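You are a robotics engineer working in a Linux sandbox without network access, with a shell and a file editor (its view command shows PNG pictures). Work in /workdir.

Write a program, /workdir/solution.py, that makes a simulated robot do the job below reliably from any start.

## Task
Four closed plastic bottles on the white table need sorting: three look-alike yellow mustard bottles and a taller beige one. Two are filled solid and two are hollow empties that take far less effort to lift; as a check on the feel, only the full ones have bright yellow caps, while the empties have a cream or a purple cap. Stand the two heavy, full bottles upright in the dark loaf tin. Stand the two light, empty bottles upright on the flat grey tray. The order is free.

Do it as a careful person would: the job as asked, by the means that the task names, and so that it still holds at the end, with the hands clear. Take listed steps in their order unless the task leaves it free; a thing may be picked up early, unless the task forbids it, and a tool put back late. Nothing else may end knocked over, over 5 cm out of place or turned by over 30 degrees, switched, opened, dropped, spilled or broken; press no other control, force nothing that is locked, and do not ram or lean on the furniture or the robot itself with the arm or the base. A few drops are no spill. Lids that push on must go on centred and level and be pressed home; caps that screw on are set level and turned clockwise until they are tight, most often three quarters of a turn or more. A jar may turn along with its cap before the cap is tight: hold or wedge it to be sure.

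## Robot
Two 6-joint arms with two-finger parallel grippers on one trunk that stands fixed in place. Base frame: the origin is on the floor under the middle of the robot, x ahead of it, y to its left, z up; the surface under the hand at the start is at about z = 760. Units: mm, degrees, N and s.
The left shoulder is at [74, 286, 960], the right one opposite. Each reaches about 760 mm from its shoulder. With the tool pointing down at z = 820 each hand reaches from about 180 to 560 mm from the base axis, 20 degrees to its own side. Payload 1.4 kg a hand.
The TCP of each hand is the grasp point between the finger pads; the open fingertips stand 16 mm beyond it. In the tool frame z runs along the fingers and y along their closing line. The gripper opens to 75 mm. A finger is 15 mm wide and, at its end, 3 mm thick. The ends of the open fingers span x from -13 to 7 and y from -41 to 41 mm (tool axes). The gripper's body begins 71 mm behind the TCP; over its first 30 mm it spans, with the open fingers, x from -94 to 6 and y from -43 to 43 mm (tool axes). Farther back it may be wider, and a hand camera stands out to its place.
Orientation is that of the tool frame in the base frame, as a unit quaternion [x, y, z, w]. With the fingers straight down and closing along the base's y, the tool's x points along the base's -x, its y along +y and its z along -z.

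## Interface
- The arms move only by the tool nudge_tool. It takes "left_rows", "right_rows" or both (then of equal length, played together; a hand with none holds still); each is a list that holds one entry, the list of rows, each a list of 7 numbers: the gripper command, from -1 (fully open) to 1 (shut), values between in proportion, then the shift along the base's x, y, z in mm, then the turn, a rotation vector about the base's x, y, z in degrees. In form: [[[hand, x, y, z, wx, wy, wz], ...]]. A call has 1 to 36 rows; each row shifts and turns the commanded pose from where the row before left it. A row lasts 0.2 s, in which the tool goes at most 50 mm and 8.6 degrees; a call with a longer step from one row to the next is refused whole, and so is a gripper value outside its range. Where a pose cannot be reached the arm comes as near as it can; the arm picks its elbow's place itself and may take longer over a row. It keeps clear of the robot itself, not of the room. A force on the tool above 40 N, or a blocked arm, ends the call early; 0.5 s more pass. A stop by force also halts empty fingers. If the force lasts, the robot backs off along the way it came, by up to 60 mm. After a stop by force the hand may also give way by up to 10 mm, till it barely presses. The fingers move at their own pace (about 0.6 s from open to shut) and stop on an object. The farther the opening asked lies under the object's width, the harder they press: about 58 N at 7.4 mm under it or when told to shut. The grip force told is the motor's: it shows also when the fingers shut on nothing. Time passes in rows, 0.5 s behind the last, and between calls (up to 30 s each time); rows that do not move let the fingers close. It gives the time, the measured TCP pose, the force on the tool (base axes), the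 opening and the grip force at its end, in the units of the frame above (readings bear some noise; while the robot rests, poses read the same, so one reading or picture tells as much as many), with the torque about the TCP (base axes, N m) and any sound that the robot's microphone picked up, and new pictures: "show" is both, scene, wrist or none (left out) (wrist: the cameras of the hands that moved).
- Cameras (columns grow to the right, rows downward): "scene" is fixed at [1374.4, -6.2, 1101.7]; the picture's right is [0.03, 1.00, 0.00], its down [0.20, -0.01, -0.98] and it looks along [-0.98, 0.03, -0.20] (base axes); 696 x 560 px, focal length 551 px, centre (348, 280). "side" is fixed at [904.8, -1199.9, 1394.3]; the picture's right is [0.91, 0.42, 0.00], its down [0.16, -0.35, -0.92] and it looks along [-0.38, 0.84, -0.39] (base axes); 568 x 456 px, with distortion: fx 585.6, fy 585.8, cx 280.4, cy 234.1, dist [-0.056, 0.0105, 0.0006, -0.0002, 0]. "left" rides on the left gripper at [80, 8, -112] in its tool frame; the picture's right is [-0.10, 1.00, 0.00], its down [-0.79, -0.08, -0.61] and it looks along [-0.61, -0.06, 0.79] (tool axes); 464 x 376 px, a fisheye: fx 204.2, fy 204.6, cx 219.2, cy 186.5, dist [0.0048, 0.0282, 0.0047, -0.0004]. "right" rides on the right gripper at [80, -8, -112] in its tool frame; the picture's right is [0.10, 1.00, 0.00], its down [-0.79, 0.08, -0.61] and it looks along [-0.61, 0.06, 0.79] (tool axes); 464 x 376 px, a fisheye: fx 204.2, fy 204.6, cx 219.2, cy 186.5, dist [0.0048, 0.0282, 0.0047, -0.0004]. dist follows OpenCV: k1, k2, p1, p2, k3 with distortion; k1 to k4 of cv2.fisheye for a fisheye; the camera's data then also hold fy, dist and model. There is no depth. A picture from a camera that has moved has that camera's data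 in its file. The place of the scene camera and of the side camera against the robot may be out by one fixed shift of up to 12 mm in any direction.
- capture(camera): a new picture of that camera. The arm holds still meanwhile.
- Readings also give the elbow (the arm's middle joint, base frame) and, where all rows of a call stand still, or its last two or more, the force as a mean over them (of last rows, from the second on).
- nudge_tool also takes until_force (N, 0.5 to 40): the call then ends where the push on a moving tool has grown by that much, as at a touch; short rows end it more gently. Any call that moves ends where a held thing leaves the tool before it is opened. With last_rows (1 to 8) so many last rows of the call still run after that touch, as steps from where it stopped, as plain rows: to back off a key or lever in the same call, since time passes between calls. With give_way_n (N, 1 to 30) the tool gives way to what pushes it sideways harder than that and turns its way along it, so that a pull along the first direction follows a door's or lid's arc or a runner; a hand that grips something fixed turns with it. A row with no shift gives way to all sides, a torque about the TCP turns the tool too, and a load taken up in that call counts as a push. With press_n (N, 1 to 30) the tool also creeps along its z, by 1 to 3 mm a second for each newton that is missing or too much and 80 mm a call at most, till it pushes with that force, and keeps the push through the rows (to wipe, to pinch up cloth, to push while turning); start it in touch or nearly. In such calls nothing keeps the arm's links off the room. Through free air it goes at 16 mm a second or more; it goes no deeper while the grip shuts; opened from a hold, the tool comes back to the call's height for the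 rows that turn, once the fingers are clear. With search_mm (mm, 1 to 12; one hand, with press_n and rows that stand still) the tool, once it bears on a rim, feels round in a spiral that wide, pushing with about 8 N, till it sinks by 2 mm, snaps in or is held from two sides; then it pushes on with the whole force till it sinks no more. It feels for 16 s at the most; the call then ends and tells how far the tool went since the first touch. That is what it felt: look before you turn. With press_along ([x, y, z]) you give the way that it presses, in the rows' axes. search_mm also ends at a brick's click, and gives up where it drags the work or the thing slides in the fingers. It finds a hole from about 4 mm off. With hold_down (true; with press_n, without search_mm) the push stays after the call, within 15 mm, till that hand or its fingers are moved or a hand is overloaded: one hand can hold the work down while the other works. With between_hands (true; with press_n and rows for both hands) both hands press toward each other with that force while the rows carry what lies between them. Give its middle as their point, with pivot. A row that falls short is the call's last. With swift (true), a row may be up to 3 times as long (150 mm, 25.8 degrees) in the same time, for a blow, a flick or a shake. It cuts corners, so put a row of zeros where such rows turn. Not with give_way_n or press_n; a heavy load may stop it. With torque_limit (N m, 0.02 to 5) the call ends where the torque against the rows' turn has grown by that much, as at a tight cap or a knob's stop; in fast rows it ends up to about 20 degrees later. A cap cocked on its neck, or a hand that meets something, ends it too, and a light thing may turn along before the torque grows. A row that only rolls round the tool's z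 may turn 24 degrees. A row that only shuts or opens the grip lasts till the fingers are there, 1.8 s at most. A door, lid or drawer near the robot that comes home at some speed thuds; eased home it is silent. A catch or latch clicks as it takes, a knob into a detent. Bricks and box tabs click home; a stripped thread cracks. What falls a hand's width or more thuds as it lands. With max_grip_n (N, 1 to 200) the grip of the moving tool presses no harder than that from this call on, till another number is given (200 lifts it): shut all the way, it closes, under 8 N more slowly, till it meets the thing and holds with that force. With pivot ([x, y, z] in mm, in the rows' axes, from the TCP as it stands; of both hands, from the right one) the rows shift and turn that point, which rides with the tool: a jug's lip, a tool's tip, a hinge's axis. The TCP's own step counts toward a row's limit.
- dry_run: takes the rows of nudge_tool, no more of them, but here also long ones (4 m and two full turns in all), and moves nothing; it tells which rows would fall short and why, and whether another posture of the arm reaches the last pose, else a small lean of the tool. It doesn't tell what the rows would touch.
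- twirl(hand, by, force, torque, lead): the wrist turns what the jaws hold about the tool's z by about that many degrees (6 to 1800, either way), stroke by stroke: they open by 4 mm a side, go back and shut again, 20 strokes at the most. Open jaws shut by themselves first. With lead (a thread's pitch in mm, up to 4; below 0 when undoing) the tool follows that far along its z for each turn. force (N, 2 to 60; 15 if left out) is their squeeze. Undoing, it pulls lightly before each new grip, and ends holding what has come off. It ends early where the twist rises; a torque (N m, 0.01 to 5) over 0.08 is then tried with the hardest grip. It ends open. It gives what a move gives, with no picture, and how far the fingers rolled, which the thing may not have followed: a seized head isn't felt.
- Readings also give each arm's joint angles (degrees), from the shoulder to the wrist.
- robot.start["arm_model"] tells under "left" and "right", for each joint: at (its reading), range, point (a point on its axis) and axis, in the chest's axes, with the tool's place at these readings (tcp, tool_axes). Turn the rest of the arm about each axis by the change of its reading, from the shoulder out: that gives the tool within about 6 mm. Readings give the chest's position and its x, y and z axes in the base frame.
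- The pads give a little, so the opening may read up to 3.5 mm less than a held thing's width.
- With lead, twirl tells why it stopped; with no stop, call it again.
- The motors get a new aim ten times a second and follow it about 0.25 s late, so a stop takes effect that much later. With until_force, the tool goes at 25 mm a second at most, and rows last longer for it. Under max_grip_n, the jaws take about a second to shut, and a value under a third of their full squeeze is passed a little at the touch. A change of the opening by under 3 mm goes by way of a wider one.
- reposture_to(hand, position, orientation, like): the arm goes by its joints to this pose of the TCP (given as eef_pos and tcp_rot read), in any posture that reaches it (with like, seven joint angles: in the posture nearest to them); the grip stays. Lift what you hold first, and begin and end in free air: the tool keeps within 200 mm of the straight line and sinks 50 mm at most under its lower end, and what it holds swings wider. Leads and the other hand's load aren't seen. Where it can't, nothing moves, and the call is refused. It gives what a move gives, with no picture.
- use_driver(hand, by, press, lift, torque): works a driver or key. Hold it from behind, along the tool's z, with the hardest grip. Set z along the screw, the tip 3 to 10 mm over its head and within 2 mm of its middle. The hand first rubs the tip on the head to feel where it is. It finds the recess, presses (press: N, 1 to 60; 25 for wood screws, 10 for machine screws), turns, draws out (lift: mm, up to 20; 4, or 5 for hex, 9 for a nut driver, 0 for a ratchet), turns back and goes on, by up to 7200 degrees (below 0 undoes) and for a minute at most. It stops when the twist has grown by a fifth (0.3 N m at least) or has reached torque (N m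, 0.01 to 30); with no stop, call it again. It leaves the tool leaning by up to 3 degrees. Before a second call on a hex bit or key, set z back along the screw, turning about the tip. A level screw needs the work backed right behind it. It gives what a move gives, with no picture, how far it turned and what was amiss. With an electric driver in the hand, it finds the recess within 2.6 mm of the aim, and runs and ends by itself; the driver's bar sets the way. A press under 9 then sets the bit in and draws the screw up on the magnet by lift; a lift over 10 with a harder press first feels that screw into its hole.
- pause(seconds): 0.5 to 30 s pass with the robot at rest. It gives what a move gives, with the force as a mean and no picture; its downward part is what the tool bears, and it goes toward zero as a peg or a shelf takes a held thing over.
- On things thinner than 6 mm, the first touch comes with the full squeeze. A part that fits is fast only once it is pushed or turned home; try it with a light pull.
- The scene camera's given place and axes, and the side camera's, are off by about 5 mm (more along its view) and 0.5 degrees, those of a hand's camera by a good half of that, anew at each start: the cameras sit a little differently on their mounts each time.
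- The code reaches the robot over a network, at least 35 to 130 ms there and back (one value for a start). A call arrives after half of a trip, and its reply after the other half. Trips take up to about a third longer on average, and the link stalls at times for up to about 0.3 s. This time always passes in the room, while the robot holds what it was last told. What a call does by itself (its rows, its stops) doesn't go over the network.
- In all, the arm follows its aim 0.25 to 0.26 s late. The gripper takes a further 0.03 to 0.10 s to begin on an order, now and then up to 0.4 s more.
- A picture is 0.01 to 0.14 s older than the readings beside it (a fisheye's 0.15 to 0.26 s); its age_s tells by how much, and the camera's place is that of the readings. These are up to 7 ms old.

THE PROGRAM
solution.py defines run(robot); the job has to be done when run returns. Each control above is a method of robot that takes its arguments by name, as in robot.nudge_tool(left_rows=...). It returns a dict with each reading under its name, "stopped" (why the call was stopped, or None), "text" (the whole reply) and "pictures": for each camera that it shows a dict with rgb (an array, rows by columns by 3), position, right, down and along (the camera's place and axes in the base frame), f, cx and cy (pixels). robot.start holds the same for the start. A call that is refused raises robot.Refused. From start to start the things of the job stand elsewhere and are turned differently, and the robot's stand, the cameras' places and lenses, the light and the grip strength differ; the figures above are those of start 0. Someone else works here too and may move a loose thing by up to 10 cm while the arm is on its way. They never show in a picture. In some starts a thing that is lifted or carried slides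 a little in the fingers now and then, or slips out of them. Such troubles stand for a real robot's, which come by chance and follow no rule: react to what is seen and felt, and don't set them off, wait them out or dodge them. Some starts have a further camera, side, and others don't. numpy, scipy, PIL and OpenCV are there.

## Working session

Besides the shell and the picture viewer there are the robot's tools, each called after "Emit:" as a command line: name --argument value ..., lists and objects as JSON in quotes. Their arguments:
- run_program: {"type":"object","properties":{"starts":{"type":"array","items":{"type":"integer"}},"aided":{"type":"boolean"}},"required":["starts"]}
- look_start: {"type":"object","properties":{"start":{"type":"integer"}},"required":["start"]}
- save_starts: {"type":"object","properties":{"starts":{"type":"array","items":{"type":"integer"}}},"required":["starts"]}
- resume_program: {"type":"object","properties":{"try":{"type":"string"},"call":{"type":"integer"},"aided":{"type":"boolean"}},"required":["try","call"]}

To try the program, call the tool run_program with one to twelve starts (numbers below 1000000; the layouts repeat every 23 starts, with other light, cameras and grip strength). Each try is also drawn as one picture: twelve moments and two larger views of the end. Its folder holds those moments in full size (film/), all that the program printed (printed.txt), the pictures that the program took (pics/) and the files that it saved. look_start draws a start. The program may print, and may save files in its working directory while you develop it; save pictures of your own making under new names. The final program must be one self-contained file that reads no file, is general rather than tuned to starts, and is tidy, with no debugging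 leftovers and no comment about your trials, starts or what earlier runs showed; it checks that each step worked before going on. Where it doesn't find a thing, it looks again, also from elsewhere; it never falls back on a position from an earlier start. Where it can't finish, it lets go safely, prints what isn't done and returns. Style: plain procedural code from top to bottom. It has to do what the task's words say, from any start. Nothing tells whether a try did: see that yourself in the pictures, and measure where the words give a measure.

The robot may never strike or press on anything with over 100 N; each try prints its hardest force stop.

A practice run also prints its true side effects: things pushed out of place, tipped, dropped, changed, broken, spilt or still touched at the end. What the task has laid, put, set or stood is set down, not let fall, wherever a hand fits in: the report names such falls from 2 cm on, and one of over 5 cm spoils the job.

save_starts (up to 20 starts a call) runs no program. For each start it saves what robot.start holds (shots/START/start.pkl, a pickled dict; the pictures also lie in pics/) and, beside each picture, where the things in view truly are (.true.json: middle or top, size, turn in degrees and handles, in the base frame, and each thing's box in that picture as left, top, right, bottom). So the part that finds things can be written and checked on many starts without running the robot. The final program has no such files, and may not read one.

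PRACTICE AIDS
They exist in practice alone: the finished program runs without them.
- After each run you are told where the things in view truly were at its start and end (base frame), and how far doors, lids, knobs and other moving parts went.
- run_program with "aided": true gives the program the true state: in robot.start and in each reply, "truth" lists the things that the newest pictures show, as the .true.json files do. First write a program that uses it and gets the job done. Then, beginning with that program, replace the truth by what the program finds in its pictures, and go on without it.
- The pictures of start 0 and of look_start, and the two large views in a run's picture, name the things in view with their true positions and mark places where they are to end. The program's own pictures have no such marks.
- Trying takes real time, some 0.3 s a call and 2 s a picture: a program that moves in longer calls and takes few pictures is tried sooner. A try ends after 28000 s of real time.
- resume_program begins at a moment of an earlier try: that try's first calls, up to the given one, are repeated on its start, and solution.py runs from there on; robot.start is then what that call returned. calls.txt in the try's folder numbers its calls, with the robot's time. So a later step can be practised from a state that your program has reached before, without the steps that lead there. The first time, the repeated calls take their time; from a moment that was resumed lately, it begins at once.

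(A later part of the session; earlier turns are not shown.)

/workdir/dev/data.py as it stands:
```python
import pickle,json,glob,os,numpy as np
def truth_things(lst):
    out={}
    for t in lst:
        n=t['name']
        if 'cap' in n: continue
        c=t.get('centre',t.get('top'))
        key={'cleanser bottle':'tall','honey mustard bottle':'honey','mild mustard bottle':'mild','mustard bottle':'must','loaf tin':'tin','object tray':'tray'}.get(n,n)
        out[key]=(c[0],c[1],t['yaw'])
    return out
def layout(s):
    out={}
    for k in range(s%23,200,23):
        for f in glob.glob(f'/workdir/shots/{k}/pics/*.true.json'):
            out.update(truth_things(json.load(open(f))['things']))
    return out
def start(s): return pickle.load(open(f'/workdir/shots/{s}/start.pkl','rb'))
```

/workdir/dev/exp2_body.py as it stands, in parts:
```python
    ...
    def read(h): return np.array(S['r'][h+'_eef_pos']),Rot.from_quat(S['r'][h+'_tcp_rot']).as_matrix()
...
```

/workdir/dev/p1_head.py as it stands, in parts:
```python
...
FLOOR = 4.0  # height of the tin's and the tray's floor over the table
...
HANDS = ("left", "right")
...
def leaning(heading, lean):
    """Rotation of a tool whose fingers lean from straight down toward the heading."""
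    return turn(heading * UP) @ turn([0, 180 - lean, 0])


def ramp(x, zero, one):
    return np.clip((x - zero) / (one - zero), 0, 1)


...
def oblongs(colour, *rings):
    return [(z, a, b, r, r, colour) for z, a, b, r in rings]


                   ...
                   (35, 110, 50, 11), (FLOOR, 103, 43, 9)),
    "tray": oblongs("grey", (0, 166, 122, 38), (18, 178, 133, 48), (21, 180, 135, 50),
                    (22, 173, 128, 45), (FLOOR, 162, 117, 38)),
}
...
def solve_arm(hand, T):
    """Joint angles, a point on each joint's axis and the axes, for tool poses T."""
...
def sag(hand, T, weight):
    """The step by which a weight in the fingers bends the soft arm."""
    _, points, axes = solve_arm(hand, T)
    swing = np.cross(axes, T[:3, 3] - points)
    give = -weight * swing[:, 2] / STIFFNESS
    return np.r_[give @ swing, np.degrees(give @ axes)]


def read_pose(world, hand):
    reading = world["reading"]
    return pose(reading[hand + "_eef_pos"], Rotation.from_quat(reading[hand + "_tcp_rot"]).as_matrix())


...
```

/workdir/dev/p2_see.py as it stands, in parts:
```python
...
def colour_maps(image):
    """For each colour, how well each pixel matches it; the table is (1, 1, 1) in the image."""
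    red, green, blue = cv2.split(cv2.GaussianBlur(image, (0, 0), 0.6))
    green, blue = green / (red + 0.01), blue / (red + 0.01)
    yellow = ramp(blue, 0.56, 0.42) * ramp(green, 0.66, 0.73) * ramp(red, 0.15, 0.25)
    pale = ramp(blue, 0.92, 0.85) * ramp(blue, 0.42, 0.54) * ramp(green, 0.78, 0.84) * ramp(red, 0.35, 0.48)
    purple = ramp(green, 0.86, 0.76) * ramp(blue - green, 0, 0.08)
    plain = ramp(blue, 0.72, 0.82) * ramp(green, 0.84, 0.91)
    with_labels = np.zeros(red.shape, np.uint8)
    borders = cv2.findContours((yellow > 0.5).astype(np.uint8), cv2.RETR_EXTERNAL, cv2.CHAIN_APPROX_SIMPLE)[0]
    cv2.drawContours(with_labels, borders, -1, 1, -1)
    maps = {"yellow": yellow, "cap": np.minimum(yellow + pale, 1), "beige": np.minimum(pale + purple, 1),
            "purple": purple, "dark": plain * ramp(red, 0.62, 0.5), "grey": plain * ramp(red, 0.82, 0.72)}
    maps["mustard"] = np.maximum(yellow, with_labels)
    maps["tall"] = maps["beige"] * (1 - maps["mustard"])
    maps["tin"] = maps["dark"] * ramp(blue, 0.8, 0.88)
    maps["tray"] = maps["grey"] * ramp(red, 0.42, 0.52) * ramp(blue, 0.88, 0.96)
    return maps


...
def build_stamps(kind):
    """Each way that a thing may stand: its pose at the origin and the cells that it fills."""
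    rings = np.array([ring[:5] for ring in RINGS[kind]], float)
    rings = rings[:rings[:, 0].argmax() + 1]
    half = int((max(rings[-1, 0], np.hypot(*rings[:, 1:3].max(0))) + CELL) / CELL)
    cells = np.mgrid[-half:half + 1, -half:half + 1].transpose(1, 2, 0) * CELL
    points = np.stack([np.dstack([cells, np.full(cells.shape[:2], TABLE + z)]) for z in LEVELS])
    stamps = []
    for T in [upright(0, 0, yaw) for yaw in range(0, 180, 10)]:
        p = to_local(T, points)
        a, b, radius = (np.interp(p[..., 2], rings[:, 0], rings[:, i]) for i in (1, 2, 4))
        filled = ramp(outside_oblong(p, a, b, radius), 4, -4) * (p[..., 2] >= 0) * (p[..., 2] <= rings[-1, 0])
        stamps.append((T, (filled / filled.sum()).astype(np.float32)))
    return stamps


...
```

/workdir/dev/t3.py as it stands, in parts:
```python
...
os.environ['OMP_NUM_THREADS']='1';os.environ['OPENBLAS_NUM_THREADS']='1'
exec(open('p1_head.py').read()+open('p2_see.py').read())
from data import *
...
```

View /workdir/view/a.png

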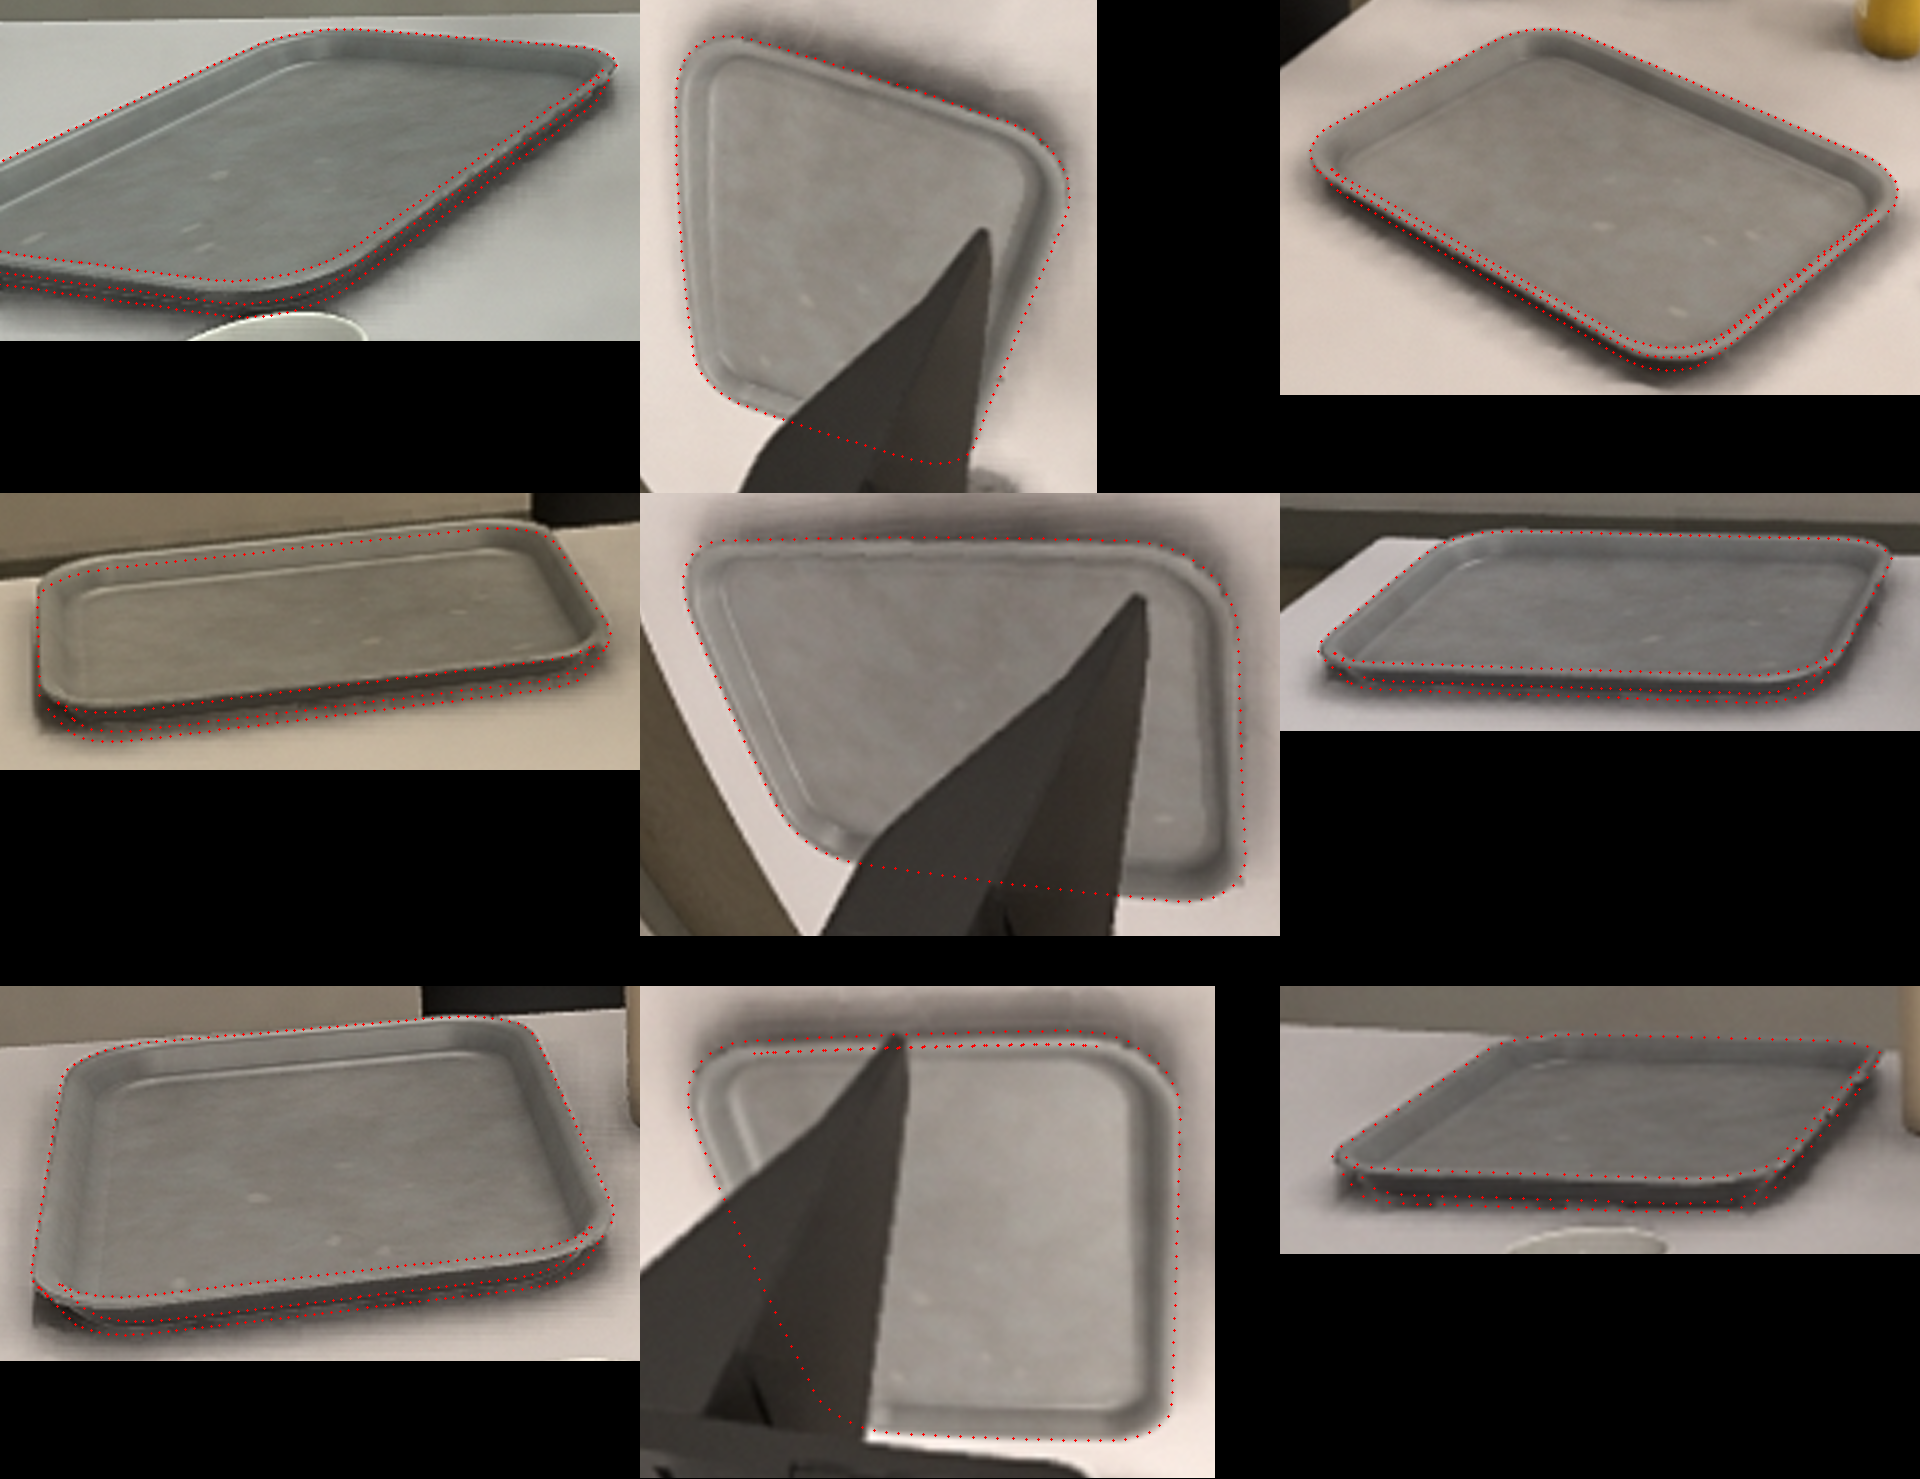

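```bash
cd /workdir/dev; python3 - <<'EOF'
s=open('p1_head.py').read()
s=s.replace('''    "tray": oblongs("grey", (0, 166, 122, 38), (18, 178, 133, 48), (21, 180, 135, 50),
                    (22, 173, 128, 45), (FLOOR, 162, 117, 38)),''','''    "tray": oblongs("tray", (18, 179, 134, 49), (21, 179, 134, 49)),''')
open('p1_head.py','w').write(s)
s=open('p2_see.py').read()
s=s.replace('''"purple": purple, "dark": plain * ramp(red, 0.62, 0.5), "grey": plain * ramp(red, 0.82, 0.72)}''','''"purple": purple, "dark": plain * ramp(red, 0.62, 0.5)}''')
s=s.replace('''maps["grey"] * ramp(red, 0.42, 0.52) * ramp(blue, 0.88, 0.96)''','''plain * ramp(red, 0.86, 0.72) * ramp(red, 0.34, 0.52) * ramp(blue, 0.86, 0.94)''')
s=s.replace("* (p[..., 2] >= 0) * (p[..., 2] <= rings[-1, 0])","* (p[..., 2] >= rings[0, 0]) * (p[..., 2] <= rings[-1, 0])")
open('p2_see.py','w').write(s)
EOF
python3 t3.py
```

```text
0 ok  [4, 1, 3, 3, 1, 2] [0.92 0.72 0.83 0.81 0.77 0.84] 5.7
1 ok  [2, 2, 1, 1, 1, 2] [0.83 0.75 0.73 0.92 0.86 0.83] 6.7
2 ok  [1, 1, 2, 1, 2, 3] [0.77 0.78 0.81 0.85 0.92 0.79] 5.2
3 ok  [3, 3, 2, 3, 1, 3] [0.76 0.64 0.83 0.93 0.79 0.84] 5.5
4 ok  [8, 9, 7, 8, 8, 8] [0.75 0.64 0.66 0.82 0.88 0.89] 5.4
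5 ok  [12, 7, 8, 7, 8, 7] [0.75 0.8  0.87 0.87 0.9  0.83] 5.5
6 ok  [3, 2, 1, 1, 1, 1] [0.9  0.91 0.86 0.91 0.88 0.8 ] 5.8
7 BAD [('tray', 7, 0), ('tin', 4, 0), ('tall', 34, 51), ('mild', 5, -1), ('must', 5, 1), ('honey', 6, 0)] [0.73 0.81 0.2  0.79 0.86 0.81] 9.2
8 ok  [8, 5, 6, 5, 5, 6] [0.88 0.72 0.82 0.8  0.84 0.83] 5.6
9 ok  [9, 7, 8, 7, 7, 6] [0.87 0.82 0.86 0.84 0.85 0.69] 5.3
10 BAD [('tray', 8, 0), ('tin', 3, -1), ('tall', 3, 11), ('mild', 3, 0), ('honey', 3, 0), ('must', 3, 1)] [0.7  0.73 0.82 0.83 0.68 0.86] 5.3
11 ok  [1, 0, 1, 1, 1, 1] [0.88 0.6  0.78 0.91 0.88 0.78] 6.5
12 BAD [('tray', 9, 1), ('tin', 5, 1), ('tall', 5, -1), ('mild', 4, 1), ('honey', 9, -13), ('must', 5, 0)] [0.47 0.69 0.85 0.88 0.76 0.84] 12.4
13 BAD [('tray', 21, -1), ('tin', 22, 10), ('tall', 19, -1), ('mild', 18, 5), ('must', 18, -1), ('honey', 17, 3)] [0.64 0.27 0.87 0.74 0.75 0.77] 12.2
14 ok  [2, 3, 3, 3, 3, 2] [0.79 0.79 0.79 0.88 0.9  0.75] 7.2
15 ok  [6, 9, 8, 8, 9, 9] [0.79 0.77 0.79 0.85 0.81 0.79] 6.9
16 ok  [4, 1, 2, 2, 4, 2] [0.84 0.67 0.91 0.86 0.83 0.87] 5.9
17 ok  [1, 4, 2, 3, 2, 3] [0.73 0.8  0.77 0.91 0.79 0.9 ] 5.7
18 ok  [8, 6, 6, 6, 7, 7] [0.79 0.75 0.83 0.84 0.82 0.86] 5.8
19 ok  [3, 3, 2, 3, 2, 0] [0.82 0.8  0.85 0.81 0.84 0.9 ] 5.2
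20 ok  [5, 5, 4, 4, 2, 2] [0.88 0.72 0.78 0.76 0.76 0.86] 5.2
21 ok  [6, 7, 6, 6, 6, 6] [0.73 0.7  0.81 0.88 0.91 0.87] 5.2
22 ok  [6, 5, 4, 5, 5, 5] [0.86 0.79 0.8  0.72 0.82 0.91] 5.0
23 ok  [5, 4, 3, 2, 5, 3] [0.91 0.61 0.85 0.83 0.89 0.7 ] 5.3
24 ok  [13, 8, 9, 8, 9, 8] [0.81 0.73 0.78 0.91 0.86 0.82] 5.2
25 ok  [5, 4, 2, 3, 2, 3] [0.82 0.63 0.8  0.8  0.79 0.87] 5.1
26 ok  [5, 7, 4, 6, 5, 5] [0.79 0.7  0.81 0.88 0.86 0.79] 5.1
27 ok  [5, 6, 5, 5, 5, 6] [0.69 0.85 0.76 0.86 0.85 0.9 ] 5.1
28 ok  [4, 5, 5, 5, 6, 5] [0.78 0.66 0.89 0.91 0.89 0.77] 5.3
29 ok  [0, 3, 2, 3, 3, 4] [0.9  0.64 0.88 0.91 0.78 0.84] 5.6
30 BAD [('tray', 11, 0), ('tin', 8, 0), ('tall', 9, -2), ('mild', 9, 0), ('must', 8, 0), ('honey', 14, -89)] [0.83 0.74 0.86 0.82 0.81 0.19] 8.5
31 BAD [('tray', 4, 0), ('tin', 10, 10), ('tall', 4, 0), ('must', 3, 0), ('mild', 3, 1), ('honey', 4, 0)] [0.9  0.24 0.76 0.81 0.82 0.82] 8.3
32 BAD [('tray', 35, 5), ('tin', 8, -1), ('tall', 28, -13), ('honey', 4, 8), ('mild', 11, -19), ('must', 31, 1)] [0.29 0.73 0.24 0.71 0.3  0.64] 16.1
33 BAD [('tray', 5, 0), ('tin', 3, -1), ('tall', 3, 0), ('mild', 3, 0), ('must', 16, 69), ('honey', 3, 1)] [0.77 0.84 0.83 0.81 0.31 0.81] 12.2
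34 ok  [4, 3, 4, 3, 3, 5] [0.83 0.72 0.81 0.83 0.9  0.87] 8.2
35 ok  [9, 5, 4, 5, 5, 4] [0.47 0.65 0.77 0.9  0.8  0.78] 11.8
36 ok  [10, 8, 9, 9, 9, 9] [0.68 0.66 0.84 0.83 0.79 0.8 ] 5.6
37 ok  [3, 4, 4, 3, 3, 3] [0.8  0.75 0.72 0.87 0.91 0.69] 6.1
38 ok  [5, 5, 3, 4, 4, 4] [0.77 0.66 0.77 0.86 0.86 0.72] 5.9
39 ok  [10, 6, 7, 9, 10, 7] [0.81 0.75 0.86 0.87 0.8  0.78] 5.5
40 ok  [4, 3, 2, 3, 1, 3] [0.79 0.7  0.77 0.92 0.83 0.9 ] 5.6
41 ok  [2, 1, 2, 2, 2, 2] [0.85 0.66 0.76 0.91 0.79 0.74] 5.5
42 BAD [('tray', 4, 1), ('tin', 4, 1), ('tall', 2, -2), ('must', 2, 0), ('mild', 6, 77), ('honey', 5, 2)] [0.79 0.76 0.89 0.82 0.22 0.9 ] 8.8
43 ok  [9, 8, 8, 8, 7, 8] [0.85 0.65 0.82 0.87 0.76 0.89] 5.7
44 ok  [5, 9, 6, 7, 6, 7] [0.77 0.69 0.8  0.85 0.77 0.8 ] 5.5
45 ok  [12, 9, 9, 10, 9, 9] [0.83 0.83 0.78 0.86 0.87 0.74] 5.5<string>:469: RuntimeWarning: invalid value encountered in divide
```

```bash
cd /workdir/dev; cat exp2_body.py; echo ------; cat tips2.py; echo -----; cat ../runs/005_start2/printed.txt | head -80
```

```text
import pickle
LOG=[]
def run(robot):
    S=dict(r=robot.start)
    L={}
    for t in robot.start['truth']:
        key={'cleanser bottle':'tall','honey mustard bottle':'honey','mild mustard bottle':'mild','mustard bottle':'must','loaf tin':'tin','object tray':'tray'}.get(t['name'])
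        if key: L[key]=(*t.get('centre',t.get('top'))[:2],t['yaw'])
    T=true_things(L);TH=dict(zip(KIND,T))
    err={h:[np.zeros(3),np.eye(3)] for h in BASE};grip={h:-1. for h in BASE};mount={}
    def read(h): return np.array(S['r'][h+'_eef_pos']),Rot.from_quat(S['r'][h+'_tcp_rot']).as_matrix()
    def true(h):
        p,R=read(h);return p+err[h][0],err[h][1]@R
    def call(tag,h,rows,**kw):
        r=S['r']=robot.nudge_tool(**{h+'_rows':[rows]},**kw);LOG.append((tag,h,r))
        print(f"{tag:10s}",h,'t',r['time'],'p',r[h+'_eef_pos'],'F',r[h+'_contact_force'],'mF',r.get(h+'_mean force'),'T',r[h+'_torque'],'op',r[h+'_opening'],r[h+'_finger_force'],r['stopped'],[l for l in r['text'].split('\n') if 'reach' in l or 'sound' in l])
        return r
    def go(tag,h,p,R,step=25,**kw):
        p0,R0=true(h);w=Rot.from_matrix(R@R0.T).as_rotvec(degrees=True)
        n=int(max(1,np.ceil(np.linalg.norm(p-p0)/step),np.ceil(np.linalg.norm(w)/6)))
        return call(tag,h,[[grip[h]]+((p-p0)/n).tolist()+(w/n).tolist()]*n+[[grip[h],0,0,0,0,0,0]]*2,**kw)
    def fingers(tag,h,g,**kw):
        grip[h]=g;return call(tag,h,[[g,0,0,0,0,0,0]]*3,**kw)
    for h in BASE:
        v=make_view(h,robot.start['pictures'][h]);p,R=read(h);mount[h]=[(v['pos']-p)@R,R.T@v['rot']]
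    def look(h,big=False):
        r=robot.capture(camera=h);LOG.append(('look',h,r));p,R=read(h)
        v=make_view(h,r['pictures'][h]);pt,Rt=true(h);v['pos']=pt+Rt@mount[h][0];v['rot']=Rt@mount[h][1]
        if big: align(v,T)
        e=fit([v],T);Rt=v['rot']@mount[h][1].T;err[h]=[v['pos']-Rt@mount[h][0]-p,Rt@R.T]
        print('   look',err[h][0].round(1),Rot.from_matrix(err[h][1]).as_rotvec(degrees=True).round(1),'true',true(h)[0].round(1),v['spread'].round(1),round(e,2))
    for h,name,pitch,top in(('left','mild',40,0),('right','tall',55,73)):
        b=TH[name];d=b['pos'][:2]-BASE[h];az=np.degrees(np.arctan2(d[1],d[0]));R=tool_rot(az,pitch)
        go('up',h,true(h)[0]+[30,0,70],tool_rot(0,25));look(h,True)
        def tcp(tipz,fw=4):
            return b['pos']+[0,0,tipz+top]+fw*np.array([np.cos(np.radians(az)),np.sin(np.radians(az)),0])-R@[7,0,16]
        go('pre',h,tcp(230),R);look(h)
        go('pre',h,tcp(195),R);look(h)
        for z in(170,160,151):
            for k in range(2):
                go('down',h,tcp(z),R);look(h);print('   miss',(true(h)[0]-tcp(z)).round(1),Rot.from_matrix(true(h)[1]@R.T).as_rotvec(degrees=True).round(1))
            fingers('close',h,1.,show='both');print([ (t['name'],t['centre'],t['tilt']) for t in S['r']['truth'] if 'bottle' in t['name']])
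            if z!=151: fingers('open',h,-1.)
        g=grip[h]
        def weigh(tag):
            for dz in(10,10,-10,-10,10):
                call(tag+str(dz),h,[[grip[h],0,0,dz/2,0,0,0]]*2+[[grip[h],0,0,0,0,0,0]]*3)
        call('lift',h,[[g,0,0,10,0,0,0]]*5+[[g,0,0,0,0,0,0]]*3,show='both')
        print([ (t['name'],t['centre'],t['tilt'],t['yaw']) for t in S['r']['truth'] if 'bottle' in t['name']])
        weigh('w')
        for k in range(8):
            call('lower',h,[[g,0,0,-5,0,0,0]]*2+[[g,0,0,0,0,0,0]]*2)
        fingers('open',h,-1.,show='scene');print([ (t['name'],t['centre'],t['tilt'],t['yaw']) for t in S['r']['truth'] if 'bottle' in t['name']])
        call('lift',h,[[-1,0,0,10,0,0,0]]*7+[[-1,0,0,0,0,0,0]]*3)
        weigh('e')
        go('away',h,true(h)[0]+[0,0,60],R)
        go('away',h,np.array([350,BASE[h][1],1120]),tool_rot(0,30))
    pickle.dump(LOG,open('log.pkl','wb'))
------
from vis0 import *
from data import *
from scipy.optimize import least_squares
out={'left':[],'right':[]}
for s in sorted(int(x) for x in os.listdir('../shots')):
    d=start(s)
    for h in out:
        v=make_view(h,d['pictures'][h]);R=Rot.from_quat(d[h+'_tcp_rot']).as_matrix();p=np.array(d[h+'_eef_pos'])
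        lum=v['img'][:,:,0];res=[]
        for sg in(1,-1):
            u0=project(v,p+R@[7,39.5*sg,16]);g=np.stack(np.meshgrid(np.arange(-12,12,.25),np.arange(-12,16,.25)),-1)+u0
            w=at(lum,g,1);lo,hi=np.percentile(w,5),np.percentile(w,60)
            if np.percentile(w[:12],5)<.7: break
            m=w<(lo+hi)/2;rows=np.nonzero(m.any(1))[0];top=rows[0]
            res.append([g[top+3][m[top+3],0].mean(),g[top,0,1]]-u0)
        if len(res)==2: out[h].append(np.ravel(res))
for h in out:
    a=np.array(out[h]);print(h,len(a),a.mean(0).round(2),a.std(0).round(2),'sep',(a[:,0]-a[:,2]).mean().round(2),(a[:,0]-a[:,2]).std().round(2))
-----
up         left t 2.1 p [325.4, 156.5, 1079.8] F [-0.5, 1.0, -1.5] mF [0.08, 1.5, -2.25] T [0.02, 0.01, -0.04] op 75.0 0.1 None []
   look [-7.  -4.5 10. ] [-2.3 -1.5  1.4] true [ 318.4  152.  1089.8] [1.2 1.3 1.3 0.1 0.2 0.2] 0.23
pre        left t 4.6 p [432.5, 163.1, 1005.8] F [-0.4, -0.6, 2.2] mF [-0.32, -0.87, 1.76] T [0.04, 0.03, 0.05] op 75.0 0.1 None []
   look [-10.1  -0.1  11. ] [-2.2 -1.3  0.6] true [ 422.4  163.  1016.8] [0.6 0.6 0.7 0.1 0.1 0.1] 0.26
pre        left t 6.2 p [439.9, 158.3, 961.1] F [0.0, 0.4, 1.4] mF [0.7, 0.0, 2.11] T [0.02, 0.05, 0.01] op 75.0 0.1 None []
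   look [-9.   1.5 10.6] [-2.1 -1.4  0.9] true [430.9 159.8 971.7] [0.5 0.5 0.5 0.1 0.1 0.1] 0.26
down       left t 7.8 p [436.8, 158.1, 936.5] F [0.4, 0.7, 2.1] mF [0.8, 0.17, 2.23] T [0.02, 0.05, 0.01] op 75.0 0.1 None []
   look [-8.8  2.4 10.6] [-2.1 -1.4  1. ] true [428.  160.5 947.1] [0.5 0.5 0.5 0.1 0.1 0.1] 0.28
   miss [0.8 2.2 0.4] [ 0.2 -0.1  0.2]
down       left t 9.3 p [435.5, 155.9, 934.9] F [-1.5, 1.6, 0.3] mF [-2.59, 1.14, 0.34] T [0.03, 0.03, -0.01] op 75.0 0.0 None []
   look [-8.9  2.4 10.5] [-2.1 -1.4  0.9] true [426.6 158.3 945.4] [0.5 0.5 0.6 0.1 0.1 0.1] 0.29
   miss [-0.5 -0.1 -1.4] [-0.2  0.3 -0.2]
close      left t 11.1 p [442.6, 153.2, 939.8] F [0.4, 0.3, 1.1] mF [0.5, 0.83, 1.21] T [0.0, -0.04, 0.0] op 0.0 42.0 None []
[('cleanser bottle', [407.0, 2.0, 881.0], 0), ('mild mustard bottle', [427.0, 158.0, 840.0], 0), ('mustard bottle', [633.0, 148.0, 840.0], 0), ('honey mustard bottle', [608.0, -16.0, 840.0], 0)]
open       left t 12.7 p [437.6, 154.5, 936.5] F [-0.8, 0.8, 1.0] mF [-0.34, 0.88, 0.58] T [-0.04, -0.07, 0.0] op 74.8 0.1 None []
down       left t 13.9 p [433.5, 155.8, 925.8] F [0.5, 0.2, 1.2] mF [0.98, -0.56, 2.32] T [-0.01, 0.1, 0.02] op 74.8 0.1 None []
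   look [-8.4  2.4 10.3] [-2.2 -1.4  0.8] true [425.1 158.2 936.1] [0.5 0.5 0.6 0.1 0.1 0.1] 0.29
   miss [-1.9 -0.2 -0.6] [-0.   0.7 -0.4]
down       left t 15.2 p [435.1, 155.9, 925.9] F [1.2, 0.5, 1.2] mF [0.89, -0.16, 1.34] T [0.01, 0.03, 0.01] op 74.8 0.0 None []
   look [-8.6  2.1 10.4] [-2.2 -1.4  0.7] true [426.5 158.  936.3] [0.5 0.5 0.6 0.1 0.1 0.1] 0.29
   miss [-0.5 -0.3 -0.5] [ 0.   0.2 -0. ]
close      left t 17.1 p [435.5, 155.4, 925.6] F [0.3, 0.6, 1.9] mF [0.74, 0.29, 1.57] T [-0.05, 0.02, -0.04] op 34.7 58.1 None []
[('cleanser bottle', [407.0, 2.0, 881.0], 0), ('mild mustard bottle', [427.0, 157.0, 840.0], 0), ('mustard bottle', [633.0, 148.0, 840.0], 0), ('honey mustard bottle', [608.0, -16.0, 840.0], 0)]
open       left t 18.5 p [435.5, 155.4, 925.6] F [-0.4, 0.2, 1.3] mF [-0.35, 0.52, 0.46] T [0.02, -0.03, -0.01] op 74.3 0.1 None []
down       left t 19.6 p [434.6, 155.8, 919.7] F [0.0, 1.2, 1.1] mF [-0.23, 0.12, 2.14] T [-0.01, 0.05, -0.04] op 74.3 0.1 None []
   look [-8.5  2.5 10.1] [-2.3 -1.5  0.8] true [426.1 158.3 929.8] [0.5 0.5 0.6 0.1 0.1 0.1] 0.3
   miss [-1.  -0.1  2.1] [-0.1  0.   0.1]
down       left t 21.1 p [435.6, 156.0, 915.5] F [0.6, -0.3, 1.2] mF [1.55, -0.71, 2.03] T [0.02, 0.05, 0.03] op 74.3 0.0 None []
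   look [-8.9  1.7 10.1] [-2.2 -1.4  0.6] true [426.7 157.7 925.6] [0.5 0.5 0.6 0.1 0.1 0.1] 0.3
   miss [-0.3 -0.7 -2.1] [-0.1 -0.1 -0.2]
close      left t 22.9 p [437.4, 156.2, 916.3] F [-0.4, 0.1, 0.9] mF [-0.58, 0.06, 0.82] T [0.15, -0.03, 0.03] op 34.8 58.0 None []
[('cleanser bottle', [407.0, 2.0, 881.0], 0), ('mild mustard bottle', [427.0, 157.0, 840.0], 0), ('mustard bottle', [633.0, 148.0, 840.0], 0), ('honey mustard bottle', [608.0, -16.0, 840.0], 0)]
lift       left t 25.1 p [421.8, 162.4, 938.4] F [-0.2, 0.1, -5.8] mF [-0.21, 0.4, -7.81] T [0.02, -0.17, 0.0] op 34.8 57.5 None []
[('cleanser bottle', [407.0, 2.0, 881.0], 0, -109.0), ('mild mustard bottle', [404.0, 166.0, 861.0], 6, -116.0), ('mustard bottle', [633.0, 148.0, 840.0], 0, 34.0), ('honey mustard bottle', [608.0, -16.0, 840.0], 0, 170.0)]
w10        left t 26.7 p [422.8, 162.2, 947.6] F [0.2, 0.0, -7.2] mF [0.1, 0.0, -7.59] T [0.01, -0.12, -0.01] op 34.8 57.6 None []
w10        left t 28.3 p [423.6, 162.2, 956.9] F [-0.3, 0.0, -7.3] mF [-1.11, 0.14, -7.37] T [0.0, -0.12, -0.01] op 34.8 57.5 None []
w-10       left t 29.9 p [425.3, 161.5, 955.0] F [2.7, -1.9, -2.6] mF [2.93, -1.29, -2.38] T [0.05, -0.01, -0.01] op 34.8 57.9 None []
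w-10       left t 31.4 p [424.0, 162.0, 946.1] F [2.8, -1.2, -2.3] mF [1.88, -0.68, -1.84] T [0.04, 0.0, -0.01] op 34.8 57.7 None []
w10        left t 33.0 p [421.5, 162.6, 947.1] F [-0.8, 1.0, -6.7] mF [-1.35, 0.86, -7.19] T [0.01, -0.11, -0.01] op 34.8 57.6 None []
lower      left t 34.4 p [424.0, 162.3, 945.0] F [2.4, -1.2, -2.8] mF [2.7, -0.87, -2.14] T [0.05, 0.0, 0.01] op 34.8 56.9 None []
lower      left t 35.8 p [423.1, 162.4, 937.4] F [0.6, -0.2, -3.5] mF [0.71, -0.19, -1.98] T [0.02, 0.02, 0.0] op 34.8 57.4 None []
lower      left t 37.1 p [423.0, 162.5, 929.4] F [-0.1, -0.8, -1.9] mF [0.05, -0.35, -1.32] T [0.04, 0.02, 0.0] op 34.8 57.1 None []
lower      left t 38.5 p [422.4, 162.8, 919.5] F [0.1, -0.1, -2.4] mF [0.07, -0.23, -1.75] T [0.02, 0.03, -0.01] op 34.8 57.2 None []
lower      left t 39.9 p [425.3, 161.2, 917.9] F [0.7, -1.0, 3.6] mF [1.49, -0.79, 3.88] T [0.16, 0.3, 0.06] op 34.8 57.0 None []
lower      left t 41.2 p [431.7, 157.9, 918.0] F [0.0, 0.9, 5.2] mF [-0.01, -0.35, 5.41] T [0.18, 0.24, 0.02] op 34.8 57.3 None []
lower      left t 42.6 p [438.9, 155.0, 917.2] F [-1.8, 0.0, 6.1] mF [-1.49, 0.59, 6.88] T [0.14, 0.26, 0.05] op 35.1 57.1 None []
lower      left t 44.0 p [448.3, 150.8, 916.0] F [-1.0, -0.4, 6.7] mF [-1.15, 0.27, 7.82] T [0.08, 0.25, 0.02] op 35.1 56.6 None []
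open       left t 45.4 p [440.0, 154.4, 899.8] F [-1.8, 0.0, 0.6] mF [-1.43, 0.59, 2.52] T [-0.1, -0.07, 0.04] op 74.8 0.0 None []
[('cleanser bottle', [407.0, 2.0, 881.0], 0, -109.0), ('mild mustard bottle', [401.0, 166.0, 840.0], 0, -117.0), ('mustard bottle', [633.0, 148.0, 840.0], 0, 34.0), ('honey mustard bottle', [608.0, -16.0, 840.0], 0, 170.0)]
lift       left t 48.0 p [435.4, 156.8, 955.3] F [-0.6, 0.3, -2.6] mF [-0.89, 0.19, -2.9] T [-0.02, -0.07, 0.01] op 74.8 0.0 None []
e10        left t 49.5 p [435.3, 156.7, 965.8] F [0.3, -0.1, -2.6] mF [-0.79, 0.59, -2.81] T [-0.05, -0.05, 0.04] op 74.8 0.1 None []
e10        left t 51.1 p [434.9, 156.8, 975.1] F [0.1, -0.6, -2.5] mF [-1.13, 0.4, -3.24] T [-0.01, -0.05, 0.0] op 74.8 0.0 None []
e-10       left t 52.7 p [435.8, 156.9, 971.1] F [2.4, -0.9, 1.9] mF [2.77, -1.13, 1.38] T [0.06, 0.02, -0.02] op 74.8 0.1 None []
e-10       left t 54.2 p [435.5, 156.1, 962.9] F [1.4, -0.5, 0.8] mF [1.74, -0.6, 1.87] T [0.05, 0.07, -0.02] op 74.8 0.0 None []
e10        left t 55.8 p [434.9, 156.7, 967.1] F [-0.6, 0.0, -2.7] mF [-1.38, 0.96, -2.51] T [0.0, -0.01, -0.02] op 74.8 0.1 None []
away       left t 57.4 p [436.6, 156.3, 1025.3] F [-1.0, -0.9, -2.3] mF [-1.16, 0.49, -2.53] T [-0.02, -0.02, 0.0] op 74.8 0.0 None []
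away       left t 60.0 p [359.4, 298.3, 1112.8] F [-0.7, 0.5, -2.1] mF [-1.73, -0.41, -3.72] T [0.0, -0.06, 0.05] op 74.8 0.0 None []
up         right t 61.9 p [327.2, -147.4, 1082.0] F [1.5, 0.5, 0.6] mF [2.28, 0.31, 0.65] T [-0.01, 0.07, 0.06] op 74.7 0.0 None []
   look [ 3.8 -4.4 -2.1] [-0.6  0.9 -0.8] true [ 331.  -151.8 1079.9] [1.6 1.4 1.6 0.1 0.2 0.1] 0.27
pre        right t 65.1 p [400.3, -0.0, 1089.4] F [0.8, 1.0, 2.8] mF [0.72, -0.17, 2.38] T [-0.01, 0.01, 0.0] op 74.7 0.1 None []
   look [ 3.9 -2.  -2.1] [-1.1  1.5 -0.7] true [ 404.2   -2.  1087.3] [0.9 1.2 1.6 0.2 0.3 0.2] 0.27
pre        right t 66.7 p [399.5, 0.7, 1042.3] F [2.2, 1.6, 2.2] mF [2.1, 1.61, 1.58] T [-0.01, 0.02, -0.02] op 74.7 0.1 None []
   look [ 3.7 -2.  -1.6] [-1.2  1.5 -0.5] true [ 403.2   -1.3 1040.7] [1.  1.3 1.  0.2 0.2 0.2] 0.32
down       right t 68.1 p [397.7, 2.0, 1022.7] F [1.4, 0.3, 1.8] mF [1.21, 0.63, 2.67] T [-0.01, 0.06, 0.02] op 74.7 0.0 None []
   look [ 3.6 -2.4 -3.8] [-1.   1.4 -0.4] true [ 4.0130e+02 -4.0000e-01  1.0189e+03] [1.1 1.2 0.6 0.2 0.2 0.2] 0.31
   miss [-1.9  0.9  1. ] [ 0.2 -0.3  0.5]
down       right t 69.5 p [398.5, 1.4, 1020.5] F [0.4, -0.7, 1.2] mF [-0.68, -0.33, 1.75] T [-0.04, 0.04, -0.02] op 74.7 0.1 None []
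   look [ 2.8 -2.  -4.3] [-1.1  1.2 -0.3] true [ 4.0130e+02 -6.0000e-01  1.0162e+03] [1.1 1.2 0.7 0.2 0.2 0.2] 0.32
   miss [-1.9  0.8 -1.7] [ 0.  -0.3  0.6]
close      right t 71.1 p [399.0, 1.6, 1019.4] F [-1.6, -2.3, 1.5] mF [-0.83, -0.64, 1.08] T [-0.08, 0.08, 0.02] op 36.2 57.9 None []
[('cleanser bottle', [406.0, 3.0, 882.0], 0), ('mild mustard bottle', [401.0, 166.0, 840.0], 0), ('mustard bottle', [633.0, 148.0, 840.0], 0), ('honey mustard bottle', [608.0, -16.0, 840.0], 0)]
open       right t 72.5 p [398.9, 1.7, 1019.3] F [-0.1, -1.3, 0.6] mF [-0.45, -0.57, 0.8] T [0.02, 0.0, -0.03] op 74.9 0.0 None []
down       right t 73.7 p [400.8, 1.6, 1014.6] F [-0.4, -0.1, 2.5] mF [0.08, 0.48, 2.82] T [-0.02, 0.01, 0.08] op 74.9 0.0 None []
   look [ 3.  -0.7 -2.6] [-1.2  1.6 -0.3] true [4.038e+02 9.000e-01 1.012e+03] [1.3 1.3 1.3 0.2 0.3 0.2] 0.28
   miss [0.6 2.2 4.1] [0.1 0.2 0.1]
down       right t 75.1 p [400.1, -0.1, 1008.0] F [2.0, 2.7, 2.7] mF [1.34, 1.47, 2.09] T [-0.04, 0.12, 0.02] op 74.9 0.1 None []
   look [ 3.  -0.8 -2.6] [-1.   1.7 -0.3] true [ 4.0310e+02 -9.0000e-01  1.0054e+03] [1.3 1.5 1.5 0.2 0.3 0.2] 0.29
   miss [-0.1  0.4 -2.5] [-0.   0.3  0.1]
close      right t 77.0 p [399.9, -0.8, 1006.0] F [1.2, -0.3, 0.7] mF [0.76, 1.05, 1.63] T [-0.09, 0.11, -0.05] op 36.1 57.4 None []
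[('cleanser bottle', [407.0, 2.0, 881.0], 0), ('mild mustard bottle', [401.0, 166.0, 840.0], 0), ('mustard bottle', [633.0, 148.0, 840.0], 0), ('honey mustard bottle', [608.0, -16.0, 840.0], 0)]
```

```bash
cd /workdir/dev; cat > t6.py <<'EOF'
exec(open('t3.py').read().split("def one")[0])
np.set_printoptions(precision=1,suppress=True,linewidth=150)
log=pickle.load(open('../runs/003_start2/log.pkl','rb'))
for tag,cmd,r in log[::2]:
    w={'reading':r}
    for h in HANDS:
        T=read_pose(w,h); q,p,a=solve_arm(h,T)
        print(tag,h,T[:3,3],q,q-np.array(r[h+'_joint angles'])[[0,1,3,4,5,6]],sag(h,T,4.4))
print(leaning(0,30).round(2)); print(log[-1][2].keys()); print(log[-1][2]['text'])
EOF
python3 t6.py
```

```text
start left [ 295.4  155.6 1014.8] [-27.3   9.7  86.1  84.1  -0.1 -27.3] [-54.6   0.    0.   -0.1 -90.  -54.6] [ 2.5  0.2 -6.8  0.7  0.3 -0. ]
start right [ 297.5 -148.2 1014.9] [28.1 10.9 84.7 84.3  0.5 28. ] [  0.    0.1  -0.1  -0.  -89.   -0. ] [ 2.5 -0.3 -7.  -0.7  0.3  0. ]
up left [ 335.4  156.3 1099.8] [-31.8  -0.4  78.3  77.5  15.  -28.5] [-63.5   0.1   0.   -0.  -90.  -57. ] [ -5.6   1.9 -11.2   1.4   3.1  -0.2]
up right [ 337.  -149.7 1100.4] [ 32.8   0.8  76.9  77.9 -15.4  29.4] [   0.1   -0.     0.    -0.  -120.9    0. ] [ -5.5  -1.9 -11.3  -1.4   3.    0.2]
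p1 left [ 399.   199.9 1252. ] [-17.1  12.   30.7  87.    1.7  -1.4] [-34.2   0.1  -0.   -0.  -90.1  -2.8] [ -5.7   1.6 -20.3   1.6   5.3  -0. ]
p1 right [ 400.6 -199.8 1249. ] [16.9 12.4 30.6 87.2 -1.4  1.2] [  0.    0.2  -0.5   0.3 -92.8  -0. ] [ -5.7  -1.6 -20.   -1.6   5.3   0. ]
p3 left [ 507.1  180.2 1100.7] [-14.   14.8  69.   51.3  -3.7   3.8] [-28.   -0.    0.1  -0.1 -90.    7.6] [ -9.7   2.8 -26.2   1.5   5.6   0.1]
p3 right [ 508.9 -182.7 1100.3] [13.5 14.6 69.6 50.5  4.1 -4. ] [ -0.1  -0.   -0.    0.  -81.9   0. ] [ -9.8  -2.8 -26.5  -1.5   5.6  -0.1]
p5 left [ 437.8  352.4 1104.7] [ 19.3   8.4  73.   70.1 -37.5  48.6] [ 38.5  -0.    0.    0.  -90.1  97.1] [ -6.3   2.1 -16.8  -0.1   4.2   0.7]
p5 right [ 437.7 -352.3 1103.9] [-19.3   8.3  73.3  69.9  37.5 -48.6] [ -0.1  -0.    0.1  -0.1 -15.1  -0. ] [ -6.3  -2.1 -16.8   0.1   4.2  -0.7]
p7 left [ 322.7  345.  1059.5] [ 14.6 -14.4 100.5  68.5 -16.4  35.6] [ 29.1  -0.1   0.1  -0.1 -90.   71.1] [ -8.   -0.7 -10.8  -0.5   3.4   0.2]
p7 right [ 323.6 -346.3 1061.4] [-15.4 -13.7  99.5  69.4  17.7 -36.9] [ -0.   -0.    0.   -0.  -54.7  -0.1] [ -7.8   0.6 -10.7   0.4   3.3  -0.3]
p9 left [ 368.3  292.6 1053.1] [ -8.1  -1.7  90.5  71.1  21.8 -39.5] [-16.1  -0.1   0.1  -0.  -90.  -78.9] [ -6.1  -1.4 -10.7  -0.3   3.   -0.2]
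p9 right [ 371.2 -294.  1054.9] [  7.3  -1.8  90.2  70.3 -20.7  37.9] [   0.1   -0.1   -0.1    0.1 -131.3    0.1] [ -6.4   1.3 -11.    0.3   3.1   0.2]
[[-0.9  0.   0.5]
 [ 0.   1.   0. ]
 [-0.5  0.  -0.9]]
dict_keys(['stopped', 'text', 'time', 'left_eef_pos', 'left_tcp_rot', 'left_contact_force', 'left_torque', 'left_opening', 'left_finger_force', 'left_joint angles', 'left_elbow', 'left hand out of reach, approached as far as the arm can', 'right_eef_pos', 'right_tcp_rot', 'right_contact_force', 'right_torque', 'right_opening', 'right_finger_force', 'right_joint angles', 'right_elbow', 'right hand out of reach, approached as far as the arm can', "left joints allow a turn about the tool's z of", "right joints allow a turn about the tool's z of", 'chest position', 'chest axes', 'truth', 'pictures'])
time: 26.7
left_eef_pos: [370.9, 200.8, 1247.4]
left_tcp_rot: [0.042, 0.908, -0.025, 0.416]
left_contact_force: [-2.3, 1.4, -6.4]
left_torque: [-0.04, -0.09, 0.01]
left_opening: 75.0
left_finger_force: 0.0
left_joint angles: [22.3, 5.8, 0.0, 38.9, 87.2, 102.2, 11.6]
left_elbow: [103.7, 281.5, 1224.7]
left hand out of reach, approached as far as the arm can: row 9 (row 9: joint 4 at its end (1 is at the shoulder); short by 14.0 mm and 3.0 degrees)
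right_eef_pos: [371.2, -202.0, 1248.9]
right_tcp_rot: [-0.052, 0.908, 0.029, 0.415]
right_contact_force: [-1.4, -0.8, -3.9]
right_torque: [0.01, -0.05, -0.02]
right_opening: 74.7
right_finger_force: 0.0
right_joint angles: [21.6, 6.0, 0.0, 38.3, 87.4, 100.7, 10.2]
right_elbow: [105.1, -281.3, 1221.3]
right hand out of reach, approached as far as the arm can: row 9 (row 9: joint 4 at its end (1 is at the shoulder); short by 12.0 mm and 2.0 degrees)
left joints allow a turn about the tool's z of: [130.0, -110.0]
right joints allow a turn about the tool's z of: [110.0, -130.0]
chest position: [-0.0, 0.0, 960.0]
chest axes: [[1.0, 0.0, 0.0], [0.0, 1.0, 0.0], [0.0, 0.0, 1.0]]<string>:469: RuntimeWarning: invalid value encountered in divide
```

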